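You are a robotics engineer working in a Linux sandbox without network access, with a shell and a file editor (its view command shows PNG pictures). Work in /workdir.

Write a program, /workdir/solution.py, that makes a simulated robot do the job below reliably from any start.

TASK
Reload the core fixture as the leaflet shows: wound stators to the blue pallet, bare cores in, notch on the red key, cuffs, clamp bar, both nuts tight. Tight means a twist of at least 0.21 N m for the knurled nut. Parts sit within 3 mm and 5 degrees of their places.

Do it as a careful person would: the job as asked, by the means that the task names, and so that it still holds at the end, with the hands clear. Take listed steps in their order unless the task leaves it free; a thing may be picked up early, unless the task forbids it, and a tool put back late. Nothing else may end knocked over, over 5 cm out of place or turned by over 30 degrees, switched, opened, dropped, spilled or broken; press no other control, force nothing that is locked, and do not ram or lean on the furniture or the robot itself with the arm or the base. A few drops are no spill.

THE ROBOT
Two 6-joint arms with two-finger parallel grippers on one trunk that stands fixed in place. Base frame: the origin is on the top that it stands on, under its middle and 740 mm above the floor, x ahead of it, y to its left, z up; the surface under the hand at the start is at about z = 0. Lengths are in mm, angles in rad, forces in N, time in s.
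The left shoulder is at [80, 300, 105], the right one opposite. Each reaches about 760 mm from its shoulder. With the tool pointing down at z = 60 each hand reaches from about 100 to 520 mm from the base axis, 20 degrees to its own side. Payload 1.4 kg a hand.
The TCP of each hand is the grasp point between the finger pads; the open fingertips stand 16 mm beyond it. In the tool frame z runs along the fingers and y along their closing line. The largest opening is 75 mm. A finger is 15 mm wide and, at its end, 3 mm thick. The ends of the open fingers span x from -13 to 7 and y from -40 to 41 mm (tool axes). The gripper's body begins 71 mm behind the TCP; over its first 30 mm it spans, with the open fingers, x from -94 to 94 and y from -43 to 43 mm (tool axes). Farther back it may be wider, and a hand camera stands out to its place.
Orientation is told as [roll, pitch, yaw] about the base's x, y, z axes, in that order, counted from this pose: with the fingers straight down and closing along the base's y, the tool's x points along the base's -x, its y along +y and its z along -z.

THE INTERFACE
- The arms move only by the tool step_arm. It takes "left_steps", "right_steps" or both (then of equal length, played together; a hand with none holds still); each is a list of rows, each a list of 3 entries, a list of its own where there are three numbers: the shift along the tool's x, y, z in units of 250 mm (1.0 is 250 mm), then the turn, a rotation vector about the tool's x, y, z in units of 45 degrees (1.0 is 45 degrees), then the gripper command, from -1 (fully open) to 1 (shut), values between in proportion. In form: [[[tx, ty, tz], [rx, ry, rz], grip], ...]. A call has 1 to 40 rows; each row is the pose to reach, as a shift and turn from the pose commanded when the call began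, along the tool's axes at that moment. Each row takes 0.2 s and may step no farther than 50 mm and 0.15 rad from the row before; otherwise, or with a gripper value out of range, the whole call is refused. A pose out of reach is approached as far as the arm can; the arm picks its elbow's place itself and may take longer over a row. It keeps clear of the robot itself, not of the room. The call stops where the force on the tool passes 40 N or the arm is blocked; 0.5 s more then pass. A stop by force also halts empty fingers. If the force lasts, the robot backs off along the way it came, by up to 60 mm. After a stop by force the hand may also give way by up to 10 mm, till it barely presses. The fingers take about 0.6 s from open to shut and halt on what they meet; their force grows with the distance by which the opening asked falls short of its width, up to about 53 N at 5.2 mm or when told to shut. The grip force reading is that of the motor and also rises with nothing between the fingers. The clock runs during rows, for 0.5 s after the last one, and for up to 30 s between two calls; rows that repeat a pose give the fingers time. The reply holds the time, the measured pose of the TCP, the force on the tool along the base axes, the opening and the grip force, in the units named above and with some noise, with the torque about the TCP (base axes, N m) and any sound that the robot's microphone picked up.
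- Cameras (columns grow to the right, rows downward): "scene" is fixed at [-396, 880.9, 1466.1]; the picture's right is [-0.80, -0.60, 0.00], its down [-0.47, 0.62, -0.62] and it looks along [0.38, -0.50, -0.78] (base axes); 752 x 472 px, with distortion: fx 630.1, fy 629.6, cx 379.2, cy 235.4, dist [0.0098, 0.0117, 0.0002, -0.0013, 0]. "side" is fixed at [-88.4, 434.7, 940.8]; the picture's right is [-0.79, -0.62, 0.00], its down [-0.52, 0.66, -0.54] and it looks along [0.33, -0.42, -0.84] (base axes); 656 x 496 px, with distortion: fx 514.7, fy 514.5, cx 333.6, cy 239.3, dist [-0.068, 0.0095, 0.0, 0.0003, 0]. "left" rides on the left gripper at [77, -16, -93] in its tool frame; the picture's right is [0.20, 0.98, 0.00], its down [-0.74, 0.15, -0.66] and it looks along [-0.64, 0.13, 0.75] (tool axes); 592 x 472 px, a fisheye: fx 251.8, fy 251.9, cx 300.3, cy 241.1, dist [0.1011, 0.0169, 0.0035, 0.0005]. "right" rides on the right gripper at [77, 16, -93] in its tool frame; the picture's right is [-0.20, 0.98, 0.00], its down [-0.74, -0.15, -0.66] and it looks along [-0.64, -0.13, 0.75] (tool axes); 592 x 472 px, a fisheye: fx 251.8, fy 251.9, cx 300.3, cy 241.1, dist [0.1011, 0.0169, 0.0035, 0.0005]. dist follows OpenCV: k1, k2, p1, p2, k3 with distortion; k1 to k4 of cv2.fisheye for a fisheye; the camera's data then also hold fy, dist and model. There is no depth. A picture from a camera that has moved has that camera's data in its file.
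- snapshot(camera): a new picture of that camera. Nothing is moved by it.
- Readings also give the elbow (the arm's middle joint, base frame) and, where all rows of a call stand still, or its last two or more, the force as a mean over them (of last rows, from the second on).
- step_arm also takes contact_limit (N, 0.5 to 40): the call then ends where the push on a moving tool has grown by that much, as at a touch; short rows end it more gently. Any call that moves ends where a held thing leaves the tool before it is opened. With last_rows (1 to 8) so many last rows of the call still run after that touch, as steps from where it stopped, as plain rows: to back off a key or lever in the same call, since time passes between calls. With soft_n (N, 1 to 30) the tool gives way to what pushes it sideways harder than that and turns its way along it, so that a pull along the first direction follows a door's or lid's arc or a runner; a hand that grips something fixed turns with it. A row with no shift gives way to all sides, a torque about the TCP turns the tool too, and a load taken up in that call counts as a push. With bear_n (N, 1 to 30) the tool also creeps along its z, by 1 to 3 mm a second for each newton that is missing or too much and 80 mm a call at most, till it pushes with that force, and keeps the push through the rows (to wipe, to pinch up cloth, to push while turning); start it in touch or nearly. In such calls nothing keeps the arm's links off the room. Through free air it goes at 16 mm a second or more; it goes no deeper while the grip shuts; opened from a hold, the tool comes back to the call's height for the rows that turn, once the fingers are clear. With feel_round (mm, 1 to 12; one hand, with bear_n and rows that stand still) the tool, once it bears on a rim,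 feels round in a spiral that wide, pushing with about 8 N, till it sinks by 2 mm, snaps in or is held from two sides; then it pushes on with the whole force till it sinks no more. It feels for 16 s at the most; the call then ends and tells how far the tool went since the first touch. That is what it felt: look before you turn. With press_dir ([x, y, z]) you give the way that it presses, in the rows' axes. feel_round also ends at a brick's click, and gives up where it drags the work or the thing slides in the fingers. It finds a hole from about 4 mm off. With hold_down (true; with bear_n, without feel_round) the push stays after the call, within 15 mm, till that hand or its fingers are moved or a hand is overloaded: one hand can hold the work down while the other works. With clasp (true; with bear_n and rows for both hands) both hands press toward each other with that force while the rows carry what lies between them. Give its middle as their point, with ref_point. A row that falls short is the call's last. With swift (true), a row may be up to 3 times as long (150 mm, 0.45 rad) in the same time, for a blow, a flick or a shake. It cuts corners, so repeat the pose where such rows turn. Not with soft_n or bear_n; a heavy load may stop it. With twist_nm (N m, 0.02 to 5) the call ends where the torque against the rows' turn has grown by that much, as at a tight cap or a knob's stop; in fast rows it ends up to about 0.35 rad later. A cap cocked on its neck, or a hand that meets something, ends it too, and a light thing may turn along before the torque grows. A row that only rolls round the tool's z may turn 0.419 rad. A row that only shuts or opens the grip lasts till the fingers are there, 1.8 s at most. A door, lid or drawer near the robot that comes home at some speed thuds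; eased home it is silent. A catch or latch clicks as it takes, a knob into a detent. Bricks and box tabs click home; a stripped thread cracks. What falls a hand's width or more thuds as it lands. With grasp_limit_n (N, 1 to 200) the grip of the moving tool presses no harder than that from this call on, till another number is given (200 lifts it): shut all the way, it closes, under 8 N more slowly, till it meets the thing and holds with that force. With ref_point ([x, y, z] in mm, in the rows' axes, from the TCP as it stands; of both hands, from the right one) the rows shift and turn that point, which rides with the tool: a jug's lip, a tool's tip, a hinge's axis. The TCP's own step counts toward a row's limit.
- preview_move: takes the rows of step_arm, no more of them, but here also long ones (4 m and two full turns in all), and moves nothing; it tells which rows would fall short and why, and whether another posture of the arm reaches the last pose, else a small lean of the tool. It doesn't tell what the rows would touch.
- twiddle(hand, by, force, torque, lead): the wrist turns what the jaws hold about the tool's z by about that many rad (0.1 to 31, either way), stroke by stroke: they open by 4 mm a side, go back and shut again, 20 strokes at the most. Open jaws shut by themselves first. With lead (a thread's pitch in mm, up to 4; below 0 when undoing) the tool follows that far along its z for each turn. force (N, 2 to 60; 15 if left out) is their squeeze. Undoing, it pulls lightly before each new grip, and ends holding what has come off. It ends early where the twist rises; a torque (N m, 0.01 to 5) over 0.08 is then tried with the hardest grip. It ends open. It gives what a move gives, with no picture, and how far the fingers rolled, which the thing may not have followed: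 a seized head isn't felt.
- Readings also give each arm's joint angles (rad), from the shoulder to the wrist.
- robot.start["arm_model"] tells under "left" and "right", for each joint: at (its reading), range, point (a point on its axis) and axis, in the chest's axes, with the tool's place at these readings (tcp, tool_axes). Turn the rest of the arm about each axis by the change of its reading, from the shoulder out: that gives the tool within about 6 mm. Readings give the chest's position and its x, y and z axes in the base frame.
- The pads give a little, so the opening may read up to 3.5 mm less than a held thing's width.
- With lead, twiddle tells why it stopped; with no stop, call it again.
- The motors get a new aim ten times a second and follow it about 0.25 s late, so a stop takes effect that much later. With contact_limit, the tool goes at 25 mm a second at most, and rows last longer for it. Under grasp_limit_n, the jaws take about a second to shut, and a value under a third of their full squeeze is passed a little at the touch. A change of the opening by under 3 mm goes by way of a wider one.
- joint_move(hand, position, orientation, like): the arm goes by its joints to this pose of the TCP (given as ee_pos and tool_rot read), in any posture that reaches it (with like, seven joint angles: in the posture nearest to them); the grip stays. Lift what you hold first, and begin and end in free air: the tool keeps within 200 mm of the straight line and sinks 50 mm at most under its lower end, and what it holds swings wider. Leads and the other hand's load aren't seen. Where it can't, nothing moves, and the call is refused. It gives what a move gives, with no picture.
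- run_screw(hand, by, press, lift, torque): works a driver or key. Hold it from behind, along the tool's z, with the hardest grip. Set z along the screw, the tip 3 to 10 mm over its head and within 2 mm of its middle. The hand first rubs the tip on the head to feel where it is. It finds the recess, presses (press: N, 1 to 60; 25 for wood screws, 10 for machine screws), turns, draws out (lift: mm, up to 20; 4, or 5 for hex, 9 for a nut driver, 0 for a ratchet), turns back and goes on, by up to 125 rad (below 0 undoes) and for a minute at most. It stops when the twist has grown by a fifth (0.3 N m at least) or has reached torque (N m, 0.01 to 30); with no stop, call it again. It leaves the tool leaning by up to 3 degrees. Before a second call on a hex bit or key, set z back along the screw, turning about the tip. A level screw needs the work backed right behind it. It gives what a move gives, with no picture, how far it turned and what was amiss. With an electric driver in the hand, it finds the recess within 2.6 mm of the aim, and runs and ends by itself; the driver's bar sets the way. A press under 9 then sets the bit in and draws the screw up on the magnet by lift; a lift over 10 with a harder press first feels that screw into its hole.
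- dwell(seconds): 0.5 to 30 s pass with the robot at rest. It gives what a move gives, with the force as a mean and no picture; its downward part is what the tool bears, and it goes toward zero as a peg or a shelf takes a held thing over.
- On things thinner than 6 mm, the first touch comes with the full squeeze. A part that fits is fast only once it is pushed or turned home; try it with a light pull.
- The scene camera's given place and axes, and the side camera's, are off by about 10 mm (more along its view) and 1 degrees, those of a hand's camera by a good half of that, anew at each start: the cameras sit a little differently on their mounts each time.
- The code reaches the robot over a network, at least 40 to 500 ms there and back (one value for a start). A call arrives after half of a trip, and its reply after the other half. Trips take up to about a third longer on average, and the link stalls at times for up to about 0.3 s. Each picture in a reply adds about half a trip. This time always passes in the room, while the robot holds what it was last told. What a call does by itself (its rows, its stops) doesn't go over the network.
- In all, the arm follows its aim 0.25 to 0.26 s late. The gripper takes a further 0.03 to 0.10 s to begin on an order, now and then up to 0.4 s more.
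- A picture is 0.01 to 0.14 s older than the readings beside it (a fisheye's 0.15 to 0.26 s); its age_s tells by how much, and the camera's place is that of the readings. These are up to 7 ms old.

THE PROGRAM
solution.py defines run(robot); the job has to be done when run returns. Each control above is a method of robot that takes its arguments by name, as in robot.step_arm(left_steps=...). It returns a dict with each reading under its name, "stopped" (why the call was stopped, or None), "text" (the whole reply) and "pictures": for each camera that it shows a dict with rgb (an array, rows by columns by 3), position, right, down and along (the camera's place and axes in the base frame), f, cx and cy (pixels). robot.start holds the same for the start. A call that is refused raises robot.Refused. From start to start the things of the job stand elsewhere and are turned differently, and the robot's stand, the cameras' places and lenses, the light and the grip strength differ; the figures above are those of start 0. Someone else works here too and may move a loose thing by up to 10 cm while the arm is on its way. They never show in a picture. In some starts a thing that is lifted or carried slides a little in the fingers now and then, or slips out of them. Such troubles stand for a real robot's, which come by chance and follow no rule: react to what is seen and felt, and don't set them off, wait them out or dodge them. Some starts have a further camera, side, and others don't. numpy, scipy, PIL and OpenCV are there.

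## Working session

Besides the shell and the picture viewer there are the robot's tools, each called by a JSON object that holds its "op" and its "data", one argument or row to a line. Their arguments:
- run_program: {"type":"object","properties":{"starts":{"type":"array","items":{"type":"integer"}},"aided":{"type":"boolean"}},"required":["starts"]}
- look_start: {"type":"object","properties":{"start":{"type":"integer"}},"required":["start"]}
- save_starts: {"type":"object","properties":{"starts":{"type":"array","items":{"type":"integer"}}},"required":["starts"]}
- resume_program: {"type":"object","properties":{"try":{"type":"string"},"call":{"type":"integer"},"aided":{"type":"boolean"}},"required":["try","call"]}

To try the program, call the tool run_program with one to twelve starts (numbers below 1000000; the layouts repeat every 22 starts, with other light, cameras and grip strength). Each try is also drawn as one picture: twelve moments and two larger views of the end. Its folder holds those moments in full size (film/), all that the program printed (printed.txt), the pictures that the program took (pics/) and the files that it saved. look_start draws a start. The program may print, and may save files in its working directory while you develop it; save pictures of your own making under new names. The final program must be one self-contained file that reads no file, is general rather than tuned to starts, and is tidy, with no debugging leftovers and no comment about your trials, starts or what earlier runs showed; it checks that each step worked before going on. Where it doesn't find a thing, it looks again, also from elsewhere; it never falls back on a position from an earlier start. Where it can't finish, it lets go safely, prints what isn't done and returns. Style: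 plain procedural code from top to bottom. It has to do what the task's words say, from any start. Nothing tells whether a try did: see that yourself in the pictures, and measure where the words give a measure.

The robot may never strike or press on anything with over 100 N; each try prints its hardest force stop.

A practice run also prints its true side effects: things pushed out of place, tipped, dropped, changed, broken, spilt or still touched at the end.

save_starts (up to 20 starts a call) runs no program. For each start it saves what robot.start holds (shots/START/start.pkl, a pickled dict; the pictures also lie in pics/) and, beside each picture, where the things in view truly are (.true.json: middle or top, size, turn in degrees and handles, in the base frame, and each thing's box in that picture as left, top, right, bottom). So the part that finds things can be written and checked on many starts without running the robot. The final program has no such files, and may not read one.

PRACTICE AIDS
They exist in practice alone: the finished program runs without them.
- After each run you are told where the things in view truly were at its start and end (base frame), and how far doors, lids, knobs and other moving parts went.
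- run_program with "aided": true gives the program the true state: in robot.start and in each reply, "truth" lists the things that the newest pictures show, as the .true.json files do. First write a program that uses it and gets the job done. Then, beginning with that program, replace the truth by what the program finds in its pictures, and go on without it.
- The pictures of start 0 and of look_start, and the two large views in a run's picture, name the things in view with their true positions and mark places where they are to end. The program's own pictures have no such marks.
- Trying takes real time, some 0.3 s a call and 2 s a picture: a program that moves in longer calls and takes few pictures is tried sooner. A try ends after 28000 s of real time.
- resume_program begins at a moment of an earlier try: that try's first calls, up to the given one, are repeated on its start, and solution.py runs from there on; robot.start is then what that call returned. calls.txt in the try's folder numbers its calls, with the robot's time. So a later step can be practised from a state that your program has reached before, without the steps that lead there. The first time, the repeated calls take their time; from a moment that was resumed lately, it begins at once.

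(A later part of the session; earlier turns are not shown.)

```bash
cd /workdir/w; sed -n 1,560p sol.py
```

```text
"""Reloads the core fixture: stators to the pallet, then cores, cuffs, clamp bar and nuts.

The hand cameras first calibrate the arms against the fixture and find the parts. Each part is
then looked at again, gripped, measured in the hand, steered over its place and checked there.
Lengths are in mm and angles in rad. A pose is a pair (position, rotation matrix).
"""
import cv2
import numpy as np
from scipy.ndimage import gaussian_filter1d, median_filter
from scipy.optimize import linear_sum_assignment
from scipy.spatial.transform import Rotation

# ---------------------------------------------------------------- geometry and kinematics

HANDS = ("right", "left")
SIDE = {"right": -1.0, "left": 1.0}
UP = np.array([0.0, 0.0, 1.0])
TOOL_DOWN = np.diag([-1.0, 1.0, -1.0])
WRIST = np.array([-44.0, 0.0, -166.3])
JOINT_LOW = np.array([-2.58, -1.535, 0.035, -1.535, 0.035, -2.059])
JOINT_HIGH = np.array([3.019, 2.059, 3.054, 1.535, 3.106, 2.059])


def norm(v):
    return np.sqrt((v * v).sum(-1))


def unit(v):
    return v / (norm(v)[..., None] + 1e-9)


def cross(a, b):
    return a[..., [1, 2, 0]] * b[..., [2, 0, 1]] - a[..., [2, 0, 1]] * b[..., [1, 2, 0]]


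def turn(axis, angle):
    """Rotation matrices about the axis numbered 0, 1 or 2."""
    i, j = (axis + 1) % 3, (axis + 2) % 3
    rot = np.zeros(np.shape(angle) + (3, 3))
    rot[..., axis, axis] = 1
    rot[..., i, i] = rot[..., j, j] = np.cos(angle)
    rot[..., j, i] = np.sin(angle)
    rot[..., i, j] = -np.sin(angle)
    return rot


def from_vector(vector):
    return Rotation.from_rotvec(vector).as_matrix()


def to_vector(rot):
    return Rotation.from_matrix(rot).as_rotvec()


def compose(a, b):
    return a[0] + (a[1] @ b[0][..., None])[..., 0], a[1] @ b[1]


def invert(pose):
    rot = np.swapaxes(pose[1], -1, -2)
    return -(rot @ pose[0][..., None])[..., 0], rot


def carry(pose, points):
    """Points given in a pose's frame, in the frame that the pose is given in."""
    return pose[0][..., None, :] + points @ np.swapaxes(pose[1], -1, -2)


def nudge(pose, step):
    """A pose shifted by step[:3] and turned about its own origin by step[3:]."""
    return pose[0] + step[..., :3], from_vector(step[..., 3:]) @ pose[1]


def difference(pose, base):
    """The step that nudges the base to the pose."""
    return np.concatenate([pose[0] - base[0], to_vector(pose[1] @ base[1].T)], -1)


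def lever(arm):
    """Maps a small shift and turn of a body to that of its point at the end of the arm."""
    matrix = np.eye(6)
    matrix[:3, 3:] = cross(np.eye(3), arm).T
    return matrix


def tilt_of(pose):
    return np.arccos(np.clip(pose[1][..., 2, 2], -1, 1))


def heading_of(pose):
    return np.arctan2(pose[1][..., 1, 0], pose[1][..., 0, 0])


def chain(hand, q):
    """The tool's pose as it is read at one or many sets of joint angles, and a point and the axis of each joint."""
    side = SIDE[hand]
    swing = turn(2, -side * q[..., 0])
    upper = swing @ turn(1, q[..., 1])
    fore = upper @ turn(1, q[..., 2] - np.pi / 2)
    bend = fore @ turn(1, q[..., 3] - np.pi / 2)
    lean = bend @ turn(0, side * (q[..., 4] - np.pi / 2))
    rot = lean @ turn(2, side * q[..., 5]) @ TOOL_DOWN
    base = [60.0, 300 * side, 0] + 105 * swing[..., 2]
    shoulder = base + 20 * swing[..., 0]
    elbow = shoulder + 264 * upper[..., 2]
    knuckle = elbow + 245 * fore[..., 0] + 60 * fore[..., 2]
    wrist = knuckle - 74 * bend[..., 2]
    points = np.stack([base, shoulder, elbow, knuckle, wrist, wrist], -2)
    axes = np.stack([-side * swing[..., 2], *[swing[..., 1]] * 3, side * bend[..., 0], side * lean[..., 2]], -2)
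    return (wrist - rot @ WRIST, rot), points, axes


def chain_angles(hand, pose):
    """Joint angles for one or many tool poses as they are read; NaN where the arm is too short."""
    side = SIDE[hand]
    wrist = pose[0] + pose[1] @ WRIST - [60, 300 * side, 105]
    swing = np.arctan2(wrist[..., 1], wrist[..., 0])
    rot = turn(2, -swing) @ pose[1] @ TOOL_DOWN
    bend = np.arctan2(rot[..., 0, 2], rot[..., 2, 2])
    lean = -np.arcsin(np.clip(rot[..., 1, 2], -1, 1))
    roll = np.arctan2(rot[..., 1, 0], rot[..., 1, 1])
    out = norm(wrist[..., :2]) - 20 + 74 * np.sin(bend)
    up = wrist[..., 2] + 74 * np.cos(bend)
    upper, fore, span = 264.0, np.hypot(245, 60), np.hypot(out, up)
    with np.errstate(invalid="ignore"):
        shoulder = np.arctan2(out, up) - np.arccos((upper**2 + span**2 - fore**2) / (2 * upper * span))
        elbow = np.arccos((span**2 - upper**2 - fore**2) / (2 * upper * fore)) + np.arctan2(60, 245)
    return np.stack([-side * swing, shoulder, elbow, bend + np.pi - shoulder - elbow,
                     np.pi / 2 + side * lean, side * roll], -1)


# ---------------------------------------------------------------- shapes

def circle(radius, z, x=0.0, y=0.0, spacing=3.5):
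    """Points on a level circle, each with its tangent."""
    angle = np.linspace(0, 2 * np.pi, max(12, 2 * int(np.pi * radius / spacing)), endpoint=False)
    cos, sin, zero = np.cos(angle), np.sin(angle), 0 * angle
    return np.stack([x + radius * cos, y + radius * sin, z + zero, -sin, cos, zero], 1)


def path(corners, spacing=6.0):
    """Points along a chain of straight lines, each with its tangent."""
    rows = []
    for a, b in zip(np.array(corners[:-1], float), np.array(corners[1:], float)):
        count = max(2, int(norm(b - a) / spacing))
        rows += [[*(a + (b - a) * (k + 0.5) / count), *unit(b - a)] for k in range(count)]
    return np.array(rows)


def rectangle(half_x, half_y, z, spacing=6.0):
    return path([(half_x * i, half_y * j, z) for i, j in ((1, 1), (-1, 1), (-1, -1), (1, -1), (1, 1))], spacing)


def tube(outer, low, high, inner=0.0, x=0.0, y=0.0):
    """A solid as its middle, its half sizes and its outer and inner radius."""
    return [x, y, (low + high) / 2, 0, 0, (high - low) / 2, outer, inner]


def box(half_x, half_y, low, high, x=0.0, y=0.0):
    return [x, y, (low + high) / 2, half_x, half_y, (high - low) / 2, 0, 0]


NO_SOLIDS = np.zeros((0, 17))
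NESTS = np.array([[0.0, y, 0.0] for y in (-126, -42, 42, 126)])
STUDS = np.array([[0.0, y, 0.0] for y in (-84, 84)])
POCKETS = np.array([[x, y, 0.0] for x in (39, -39) for y in (-39, 39)])

SHAPES = {
    "fixture": dict(
        edges=np.vstack([circle(r, z, y=y) for _, y, _ in NESTS for r, z in ((35.75, 37.6), (25.6, 10), (25.6, 28.9))]
                        + [rectangle(45, 174.7, 10)]),
        probes=np.vstack([circle(35.75, 37.6, y=y, spacing=16) for _, y, _ in NESTS] + [rectangle(45, 174.7, 10, 45)]),
        solids=[box(45, 175, 0, 10)]
        + [tube(*size, y=y) for _, y, _ in NESTS for size in ((32, 10, 30, 25.6), (35.75, 30, 38, 28.5))]
        + [tube(*size, y=y) for _, y, _ in STUDS for size in ((6, 10, 60), (4, 60, 82))]),
    "pallet": dict(
        edges=np.vstack([circle(r, z, x, y, 5) for x, y, _ in POCKETS
                         for r, z in ((31.85, 27.4), (26.3, 19.6), (25.8, 7.7))] + [rectangle(80.1, 80.1, 5.8)]),
        probes=np.vstack([circle(31.85, 27.4, x, y, 16) for x, y, _ in POCKETS] + [rectangle(80.1, 80.1, 5.8, 16)]),
        solids=[box(80, 80, 0, 8)]
        + [tube(*size, x, y) for x, y, _ in POCKETS for size in ((32, 8, 20, 26), (32, 20, 28, 29))]),
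    "leaflet": dict(
        probes=path([(0, 210, 200), (0, 210, 0), (0, -210, 0), (0, -210, 200)], 14),
        solids=[box(65, 212, 0, 300, x=63)]),
    "tray": dict(
        probes=rectangle(84, 84, 7, 12),
        solids=[box(87.5, 87.5, 0, 4.5)] + [solid for side in (-85.5, 85.5)
                                            for solid in (box(2, 87.5, 0, 14, x=side), box(87.5, 2, 0, 14, y=side))]),
    "bar": dict(
        edges=np.vstack([circle(11.5, 8, y=y) for _, y, _ in NESTS] + [circle(4.5, 8, y=y) for _, y, _ in STUDS]
                        + [rectangle(22, 160, 8, 4), circle(9.5, 32)]),
        probes=np.vstack([circle(11.5, 8, y=y, spacing=9) for _, y, _ in NESTS] + [rectangle(22, 160, 8, 20)]),
        solids=[box(22, 160, 0, 8), tube(9.5, 8, 32)], colour="brass", level=8, rest=0),
    "stator": dict(
        rings=[(28, 12.5), (28, -12.5), (14.2, -12.5)], walls=[(28, -12.5, 12.5)],
        solids=[tube(28, -12.5, 12.5, 14.2), tube(24.5, 12.5, 23.5, 15.5), tube(24.5, -24, -12.5, 15.5)],
        painted=slice(1, 3), colour="copper", level=38, rest=24, tilts=(0, np.pi / 2)),
    "core": dict(
        rings=[(28, 12.5), (24, 12.5), (14.2, 12.5), (28, -12.5)], walls=[(28, -12.5, 12.5)],
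        solids=[tube(28, -12.5, 12.5, 14.2)],
        painted=slice(0), colour=None, level=26, rest=12.5, tilts=(0, np.pi / 2)),
    "cuff": dict(
        rings=[(25.8, 8), (11.5, 7.5), (26, -1.5), (11.5, -8.5), (13.8, -8.5)], walls=[(26, -1.5, 8)],
        solids=[tube(26, -1.5, 8.5, 11.5), tube(13.8, -8.5, -1.5, 11.5)],
        painted=slice(1), colour="cream", level=16, rest=8.5, tilts=(0, np.pi / 2, np.pi)),
    "nut": dict(
        rings=[(13.1, 9), (4.1, 9), (13.6, -1.7), (8, -9), (4.1, -9)], walls=[(13.8, -1.7, 8.5)],
        solids=[tube(13.8, -1.7, 9, 4), tube(8, -9, -1.7, 4)],
        painted=slice(2), colour="brass", level=16, rest=9, tilts=(0, 0.86, np.pi / 2, np.pi)),
}

# For each kind of part: the height of the grip on it, its width there, the fingers' opening for it,
# its weight, in how many of 36 turns it looks alike, how deep it enters its seat, and its seats.
for name, row in {"stator": (5, 56, 70, 2.5, 36, 9, "pallet", POCKETS + 34.2 * UP),
                  "core": (5, 56, 70, 2.5, 1, 7, "fixture", NESTS + 42.3 * UP),
                  "cuff": (6.5, 52, 66, 0.2, 36, 6, "fixture", NESTS + 56.8 * UP),
                  "bar": (20, 22, 42, 2.0, 2, 16, "fixture", np.array([66 * UP])),
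                  "nut": (6, 28, 44, 0.4, 36, 8, "fixture", STUDS + 83 * UP)}.items():
    SHAPES[name].update(zip(("grip", "width", "opening", "weight", "alike", "entry", "stand", "seats"), row))

# How each kind is worked into its seat: the radius of the circles, the lean, the swing about the vertical,
# the height over its seat that it is told to reach, and the height under which it counts as in.
for name, row in {"stator": (7, 0.08, 0, -3, 4), "core": (7, 0.08, 0.06, -3, 3), "cuff": (7, 0.1, 0, -3, 4.3),
                  "bar": (6, 0, 0.025, -3, 5), "nut": (4, 0, 0, 3, 12)}.items():
    SHAPES[name].update(zip(("circle", "lean", "swing", "depth", "home"), row))

# The camera pole between the arms, and each arm's foot with its plate.
ROBOT_SOLIDS = [tube(58, 0, 75), tube(36, 75, 130), tube(22, 130, 900)] + [
    solid for y in (-300, 300) for solid in (tube(42, 0, 150, x=60, y=y), box(37, 101, 0, 6, 60, y))]

# The robot keeps these balls on the right gripper (middle, radius) clear of these rods (ends, radius).
GUARD_BALLS = np.array([(x, sign * y, z, r) for sign in (1, -1) for x, y, z, r in
                        ((-1, 38, 3, 14), (-33, 41, -30, 17), (-6, 46, -57, 24), (-75, 46, -64, 23))]
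                       + [(85, 19, -112, 18), (-50, 0, -135, 50), (-60, 0, -225, 45)], float)
GUARD_RODS = np.array([(0, 0, 0, -40, 0, 600, 18), (5, 0, 30, -8, 0, 65, 45)]
                      + [rod for y in (-300, 300)
                         for rod in ((55, y, 36, 60, y, 90, 58), (60, y - 72, 36, 60, y + 72, 36, 41))], float)

# A finger as (x, distance out from its pad, z) in the tool frame: its tip part, then its root part.
FINGER_PARTS = (np.array([(9.6, 0, 14.5), (9.6, 2, 14.5), (-1.4, 0, 14.5), (-1.4, 2, 14.5),
                          (9.6, 0, -14.5), (9.6, 7, -14.5), (-29.4, 0, -14.5), (-29.4, 4, -14.5)]),
                np.array([(9.6, 0, -14.5), (9.6, 7, -14.5), (-29.4, 0, -14.5), (-29.4, 4, -14.5), (9.6, 0, -63.5),
                          (9.6, 24, -53.5), (9.6, 24, -63.5), (-68.4, 0, -53.5), (-68.4, 20, -57.5)]))
# The edges by which the camera's place on the gripper is found, for the finger on its side and the other.
BOTH_EDGES = [[(8.6, 0.3, 14.2), (8.6, 2, 14.2)], [(-16.4, 0, -0.6), (-35.3, 1.3, -21.6), (-54.3, 2.8, -41.3)]]
FINGER_EDGES = (BOTH_EDGES + [[(9.2, 2.1, 13.4), (9.5, 6.9, -14.7), (9.6, 22.9, -53.9)]],
                BOTH_EDGES + [[(9.9, 1, 13.2), (10, 5.8, -14.5), (10, 19.4, -47.6)],
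                              [(9, 21.8, -49.6), (8.5, 22.5, -63.6)]])


# ---------------------------------------------------------------- pictures

def nominal_mount(hand):
    along = unit(np.array([-0.6427, 0.1333 * SIDE[hand], 0.7544]))
    right = np.array([0.2032 * SIDE[hand], 0.9791, 0.0])
    right = unit(right - along * (along @ right))
    return np.array([77.4, -16 * SIDE[hand], -94.0]), np.stack([right, cross(along, right), along], 1)


def project(view, local):
    """Fisheye pixels of points given in the camera's frame."""
    x, y, z = np.moveaxis(local.astype(np.float32), -1, 0)
    fx, fy, cx, cy, k1, k2, k3, k4 = view["lens"]
    radius = np.sqrt(x * x + y * y) + 1e-6
    angle = np.arctan2(radius, z)
    square = angle * angle
    scale = angle * (1 + square * (k1 + square * (k2 + square * (k3 + square * k4)))) / radius
    return np.stack([x * scale * fx + cx, y * scale * fy + cy], -1)


def pixels(view, points):
    return project(view, (points - view["pose"][0]) @ view["pose"][1])


def sample(image, where):
    flat = where.reshape(-1, 2).astype(np.float32)
    grid = np.vstack([flat, np.zeros((512 - len(flat) % 512, 2), np.float32)]).reshape(-1, 512, 2)
    values = cv2.remap(image, grid, None, cv2.INTER_LINEAR).reshape((-1,) + image.shape[2:])
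    return values[:len(flat)].reshape(where.shape[:-1] + image.shape[2:]).astype(np.float32)


def make_view(picture):
    """Edge maps of a picture. An edge is a vector of its strength at twice the angle of its normal."""
    rgb = np.array(picture["rgb"])
    rows, cols = np.ogrid[:rgb.shape[0], :rgb.shape[1]]
    lit = (np.hypot(cols - picture["cx"], rows - picture["cy"]) < 298).astype(np.uint8)
    lit[:2] = lit[-2:] = lit[:, :2] = lit[:, -2:] = 0
    smooth = cv2.GaussianBlur(rgb.astype(np.float32), (0, 0), 0.7)
    gain = 150 / (cv2.GaussianBlur(smooth.mean(2), (0, 0), 2)[..., None] + 0.3 * smooth.mean() + 15)
    gx, gy = (gain * cv2.Sobel(smooth, cv2.CV_32F, *order, scale=1 / 8) for order in ((1, 0), (0, 1)))
    size = np.sqrt((gx * gx + gy * gy).mean(2))[..., None] + 1e-3
    edge = np.dstack([(gx * gx - gy * gy).mean(2), 2 * (gx * gy).mean(2)]) / size
    return dict(rgb=rgb, lit=lit, clear=lit, edge=(edge * 64).astype(np.int16),
                flow=(cv2.GaussianBlur(edge / (size + 4), (0, 0), 2.0) * 1000).astype(np.int16),
                lens=[float(v) for v in (picture["f"], picture["fy"], picture["cx"], picture["cy"], *picture["dist"])])


def ramp(value, low, high):
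    return np.clip((value - low) / (high - low), 0, 1)


def chroma(rgb):
    """Log ratios of red to green and of green to blue."""
    level = np.log(cv2.GaussianBlur(rgb.astype(np.float32), (0, 0), 0.8) + 8)
    return level[..., :2] - level[..., 1:]


def add_colours(view, bench):
    """Maps of how much each pixel looks like each material, judged against the bench's colour."""
    red, yellow = np.moveaxis(chroma(view["rgb"]) - bench, -1, 0)
    level = cv2.blur(view["rgb"].max(2), (3, 3)).astype(np.float32)
    light, glare = level / np.percentile(level[view["clear"] > 0], 60), ramp(level, 240, 252)
    maps = dict(
        blue=ramp(-yellow, 0.12, 0.25),
        copper=ramp(red, 0.1, 0.24) * ramp(yellow - 0.15 * red, -0.03, 0.03) * ramp(1.4 * red - yellow, -0.05, 0.1),
        brass=np.maximum(ramp(yellow, 0.24, 0.4) * ramp(0.65 * yellow - red, 0, 0.08) * ramp(red, -0.08, 0),
                         0.45 * glare),
        cream=np.maximum(ramp(yellow - 0.5 * abs(red - 0.05), 0.05, 0.11) * ramp(-yellow, -0.36, -0.27)
                         * ramp(yellow - red, 0, 0.04) * ramp(light, 0.5, 0.8), 0.6 * glare),
        red=ramp(red - 2 * np.maximum(yellow, 0), 0.05, 0.45))
    view.update({name: (255 * values).astype(np.uint8) for name, values in maps.items()})


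def finger_points(points, sign, width):
    return points * [1, sign, 1] + [0, sign * width / 2, 0]


def mask_gripper(view, mount):
    """Marks the pixels that the gripper itself covers as not clear."""
    hulls = [finger_points(part, sign, view["width"]) for part in FINGER_PARTS for sign in (1, -1)]
    hulls.append(np.array([(x, y, z) for x, z in ((-94, -58), (8, -68), (8, -150)) for y in (-43, 43)], float))
    covered = np.zeros_like(view["lit"])
    for hull in hulls:
        dense = (hull[:, None, None] + (hull[None, :, None] - hull[:, None, None]) * np.linspace(0, 1, 5)[:, None])
        outline = project(view, carry(invert(mount), dense.reshape(-1, 3)))
        cv2.fillConvexPoly(covered, cv2.convexHull(outline.astype(np.int32)), 1)
    view["clear"] = view["lit"] & (1 - cv2.dilate(covered, np.ones((7, 7), np.uint8)))


def placed_edges(pose, edges):
    return carry(pose, edges[:, :3]), edges[:, 3:] @ np.swapaxes(pose[1], -1, -2)


def placed_solids(pose, solids):
    """Solids as rows of their middle, their sizes and their axes."""
    solids = np.array(solids, float)
    return np.hstack([carry(pose, solids[:, :3]), solids[:, 3:], np.tile(pose[1].ravel(), (len(solids), 1))])


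def solids_of(kind, pose):
    return placed_solids(pose, SHAPES[kind]["solids"])


def hidden(points, eye, solids, skin=0.5):
    """Which points lie behind one of the solids, seen from the eye."""
    boxes, tubes = solids[solids[:, 6] == 0], solids[solids[:, 6] > 0]
    start, ray = (np.einsum("pbi,bij->pbj", vectors - boxes[:, :3], boxes[:, 8:].reshape(-1, 3, 3))
                  for vectors in (points[:, None], eye[None, None]))
    low, high = np.sort([(sign * (boxes[:, 3:6] - skin) - start) / (ray - start + 1e-7) for sign in (1, -1)], 0)
    boxed = (np.maximum(low.max(-1), 0) < np.minimum(high.min(-1), 1)).any(1)
    half, outer, inner, axis = tubes[:, 5] - skin, tubes[:, 6] - skin, tubes[:, 7], tubes[:, 10::3]
    start, ray = points[:, None] - tubes[:, :3], (eye - points)[:, None]
    start_z, ray_z = (start * axis).sum(-1), (ray * axis).sum(-1) + 1e-7
    low, high = np.clip(np.sort([(-half - start_z) / ray_z, (half - start_z) / ray_z], 0), 0, 1)
    a = (ray * ray).sum(-1) - ray_z**2 + 1e-9
    b = (start * ray).sum(-1) - start_z * ray_z
    c = (start * start).sum(-1) - start_z**2
    least, first, last = (c + t * (2 * b + a * t) for t in (np.clip(-b / a, low, high), low, high))
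    walled = (np.maximum(first, last) > (inner + skin)**2) | (inner == 0)
    return boxed | ((high > low) & (least < outer**2) & walled).any(1)


def across(tangent):
    """What to multiply an edge vector with to get its strength along this tangent."""
    x, y = tangent[..., 0], tangent[..., 1]
    return np.stack([y * y - x * x, -2 * x * y], -1) / (x * x + y * y + 1e-12)[..., None]


def match_edges(view, points, tangents, centre, reach):
    """Looks for the edges within some pixels of where they should be.

    Gives the normal equations for a shift and a turn about the centre, and how many points are
    in sight and how many of them lie on an edge.
    """
    spots = pixels(view, points)
    seen = sample(view["clear"], spots) > 0
    if seen.sum() < 4:
        return np.zeros((6, 6)), np.zeros(6), 0, 0.0
    points, tangents, spots = points[seen], tangents[seen], spots[seen]
    slope = (pixels(view, points[:, None] + 0.25 * np.eye(3)) - spots[:, None]) * 4
    along = (slope * tangents[..., None]).sum(1)
    normal = unit(along[:, ::-1] * [1, -1])
    steps = np.arange(-int(5 * reach) - 1, int(5 * reach) + 2) * 0.5
    edge = sample(view["edge"], spots[:, None] + steps[:, None] * normal[:, None]) / 64
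    strength = np.maximum(2 * (edge * across(along)[:, None]).sum(-1) - norm(edge), 0)
    before, at, after = strength[:, :-2], strength[:, 1:-1], strength[:, 2:]
    merit = (at >= before) * (at > after) * at / (at + 5) * np.exp(-0.5 * (steps[1:-1] / reach)**2)
    best = np.arange(len(points)), merit.argmax(1)
    before, at, after = before[best], at[best], after[best]
    offset = steps[1:-1][best[1]] + 0.25 * (before - after) / np.minimum(before - 2 * at + after, -1e-6)
    trust = (merit[best] > 0) * at**2 / (at**2 + 9)
    offset = np.where(trust > 0, offset, 0)
    weight = trust / (1 + (2 * offset / reach)**2) / reach**2
    gain = (slope * normal[:, None]).sum(-1)
    rows = np.hstack([gain, cross(points - centre, gain)])
    return (rows.T * weight) @ rows, (rows.T * weight) @ offset, len(points), (trust * np.exp(-offset**2 / 2)).sum()


def edge_merit(view, poses, probes):
    """For many poses: how well each probe lies along an edge of the picture."""
    points, tangents = placed_edges([part.astype(np.float32) for part in compose(invert(view["pose"]), poses)],
                                    probes.astype(np.float32))
    spots = project(view, points)
    merit = (sample(view["flow"], spots) * across(project(view, points + tangents) - spots)).sum(-1) / 1000
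    return merit * sample(view["clear"], spots)


def evolve(merit, poses, spread, rounds, size=400):
    """The best pose found by varying the better ones less and less. The spread is a 6 x 6 factor."""
    random = np.random.default_rng(0)
    scores = np.concatenate([merit((poses[0][k:k + 2000], poses[1][k:k + 2000]))
                             for k in range(0, len(poses[0]), 2000)])
    for k in range(rounds):
        best = np.argsort(-scores)[:max(4, int(size / 8 * 0.7**k))]
        parents = np.resize(best, size)
        young = nudge((poses[0][parents], poses[1][parents]), random.normal(size=(size, 6)) @ spread.T * 0.75**k)
        poses = [np.concatenate([old[best], new]) for old, new in zip(poses, young)]
        scores = np.concatenate([scores[best], merit(young)])
    return (poses[0][scores.argmax()], poses[1][scores.argmax()]), scores.max()


# ---------------------------------------------------------------- calibration

# One Gaussian belief holds six numbers each for an arm's joint offsets, their play, their passing errors,
# the camera's place on the gripper and the place of the arm's foot, and then where the two stands are.
ARM_INDEX = {"right": 0, "left": 30}
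OFFSET, PLAY, PASSING, MOUNT, FOOT = range(0, 30, 6)
STAND_INDEX = {"fixture": 60, "pallet": 63}
PASSING_ERROR = 0.002
TRUST = 0.3
FLEX = np.array([0, 2, 1, 10, 10, 0]) * 1e-6
GRIPPER_MIDDLE, GRIPPER_WEIGHT = np.array([-30.0, 0.0, -110.0]), 10.0
belief = {}


def foot_point(hand):
    return np.array([60, 300 * SIDE[hand], 0])


def reset_belief():
    """The belief before any view. Both feet share the error of the trunk's stand."""
    arm_mean = np.r_[np.zeros(6), [-0.0012] * 6, np.zeros(16), -0.018, 0]
    arm_spread = np.r_[[0.035] * 6, [0.0012] * 6, [PASSING_ERROR] * 6, [0.7] * 3, [0.0025] * 3,
                       2, 3, 2, 0.004, 0.004, 0]
    shared = np.zeros((66, 6))
    for hand in HANDS:
        shared[ARM_INDEX[hand] + FOOT:][:6] = lever(foot_point(hand))
    belief["mean"] = np.r_[arm_mean, arm_mean, 245, -40, 0, 280, -330, 0]
    belief["cov"] = (np.diag(np.r_[arm_spread, arm_spread, 25, 130, 0.07, 100, 200, 0.3]**2 + 1e-10)
                     + shared * np.array([0, 0, 3, 0.006, 0.009, 0])**2 @ shared.T)
    belief["joints"] = {hand: np.zeros(6) for hand in HANDS}
    belief["stands"] = ["fixture"]


def arm_numbers(hand, first):
    return belief["mean"][ARM_INDEX[hand] + first:][:6]


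def stand_pose(name):
    x, y, yaw = belief["mean"][STAND_INDEX[name]:][:3]
    return np.array([x, y, 0.0]), turn(2, yaw)


def mount_pose(hand):
    return nudge(nominal_mount(hand), arm_numbers(hand, MOUNT))


def readings_pose(hand):
    """The frame in which an arm's readings are given."""
    return compose(nudge((foot_point(hand), np.eye(3)), arm_numbers(hand, FOOT)), (-foot_point(hand), np.eye(3)))


def forward(hand, q):
    """The tool's pose at one or many sets of true joint angles, and a point and the axis of each joint."""
    frame, (tool, points, axes) = readings_pose(hand), chain(hand, q)
    return compose(frame, tool), carry(frame, points), axes @ frame[1].T


def inverse(hand, pose):
    return chain_angles(hand, compose(invert(readings_pose(hand)), pose))


def jacobian(hand, q, point):
    """How a point of the tool frame shifts, and the tool turns, as each joint turns."""
    tool, points, axes = forward(hand, q)
    return np.vstack([cross(axes, tool[0] + tool[1] @ point - points).T, axes.T])


def joint_error(hand, q, way, load):
    """True less read joint angles, given the way in which each joint moved last and the weight in the hand."""
    weight = GRIPPER_WEIGHT + load
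    flex = FLEX * weight * jacobian(hand, q, GRIPPER_MIDDLE * GRIPPER_WEIGHT / weight)[2]
    return arm_numbers(hand, OFFSET) + arm_numbers(hand, PLAY) * way + arm_numbers(hand, PASSING) - flex


def corrected(hand, joints, way, load):
    return joints + joint_error(hand, joints + arm_numbers(hand, OFFSET), way, load)


def aim_view(view):
    """Sets the view's tool and camera poses from its joint readings."""
    hand = view["hand"]
    q = corrected(hand, view["joints"], view["way"], view["load"])
    view["tool"], view["points"], view["axes"] = forward(hand, q)
    view["pose"] = compose(view["tool"], mount_pose(hand))


def stand_basis(view, name, centre):
    """How a stand seems to shift at the centre, and to turn, for a change of each number of the belief."""
    joints = np.vstack([cross(view["axes"], centre - view["points"]).T, view["axes"].T])
    mount = lever(centre - view["pose"][0]) @ np.kron(np.eye(2), view["tool"][1])
    foot = lever(centre - foot_point(view["hand"]))
    basis = np.zeros((6, len(belief["mean"])))
    basis[:, ARM_INDEX[view["hand"]]:][:, :30] = -np.hstack([joints, joints * view["way"], joints, mount, foot])
    basis[:, STAND_INDEX[name]:][:, :3] = lever(centre - stand_pose(name)[0])[:, [0, 1, 5]]
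    return basis


def fit_mount(hand, views):
    """Finds the camera's place on the gripper from the outline of the open fingers."""
    view = dict(views[0], pose=nominal_mount(hand))
    for key in ("edge", "flow"):
        view[key] = np.mean([v[key] for v in views], 0, dtype=np.float32)
    chains = [finger_points(np.array(chain), sign, view["width"])
              for sign, finger in zip((-SIDE[hand], SIDE[hand]), FINGER_EDGES) for chain in finger]
    edges = np.vstack([path(chain, 2.0) for chain in chains])
    factor = np.zeros((6, 6))
    factor[:3, :3], factor[3:, 3:] = view["pose"][1] * [7, 7, 16], 0.01 * np.eye(3)
    shifts = np.random.default_rng(0).normal(size=(32000, 6)) * [1, 1, 1, 0, 0, 0] @ factor.T
    (shift, _), _ = evolve(lambda poses: edge_merit(view, poses, edges[::2]).sum(1),
                           nudge((np.zeros(3), np.eye(3)), shifts), np.diag([1.5] * 3 + [0] * 3), 6)
    step, prior = np.r_[-shift, 0, 0, 0], np.linalg.inv(factor @ factor.T)
    for reach in (3, 2, 2, 1.5, 1, 1, 1):
        view["pose"] = nudge(nominal_mount(hand), step)
        info, pull, seen, hits = match_edges(view, edges[:, :3], edges[:, 3:], view["pose"][0], reach)
        step -= np.linalg.solve(info + prior, pull + prior @ step)
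    arm_numbers(hand, MOUNT)[:] = step
    return hits / max(seen, 1)


def shown_edges(view, name, solids):
    """The points and tangents of a stand's edges that a view should show."""
    cover = np.vstack([solids] + [solids_of(other, stand_pose(other)) for other in belief["stands"]])
    edges = np.hstack(placed_edges(stand_pose(name), SHAPES[name]["edges"]))
    edges = edges[sample(view["clear"], pixels(view, edges[:, :3])) > 0]
    return edges[~hidden(edges[:, :3], view["pose"][0], cover)]


def search_stands(view, probes, count):
    """The middle of some edge points and its pose in the camera's frame, searched as widely as it is in doubt."""
```

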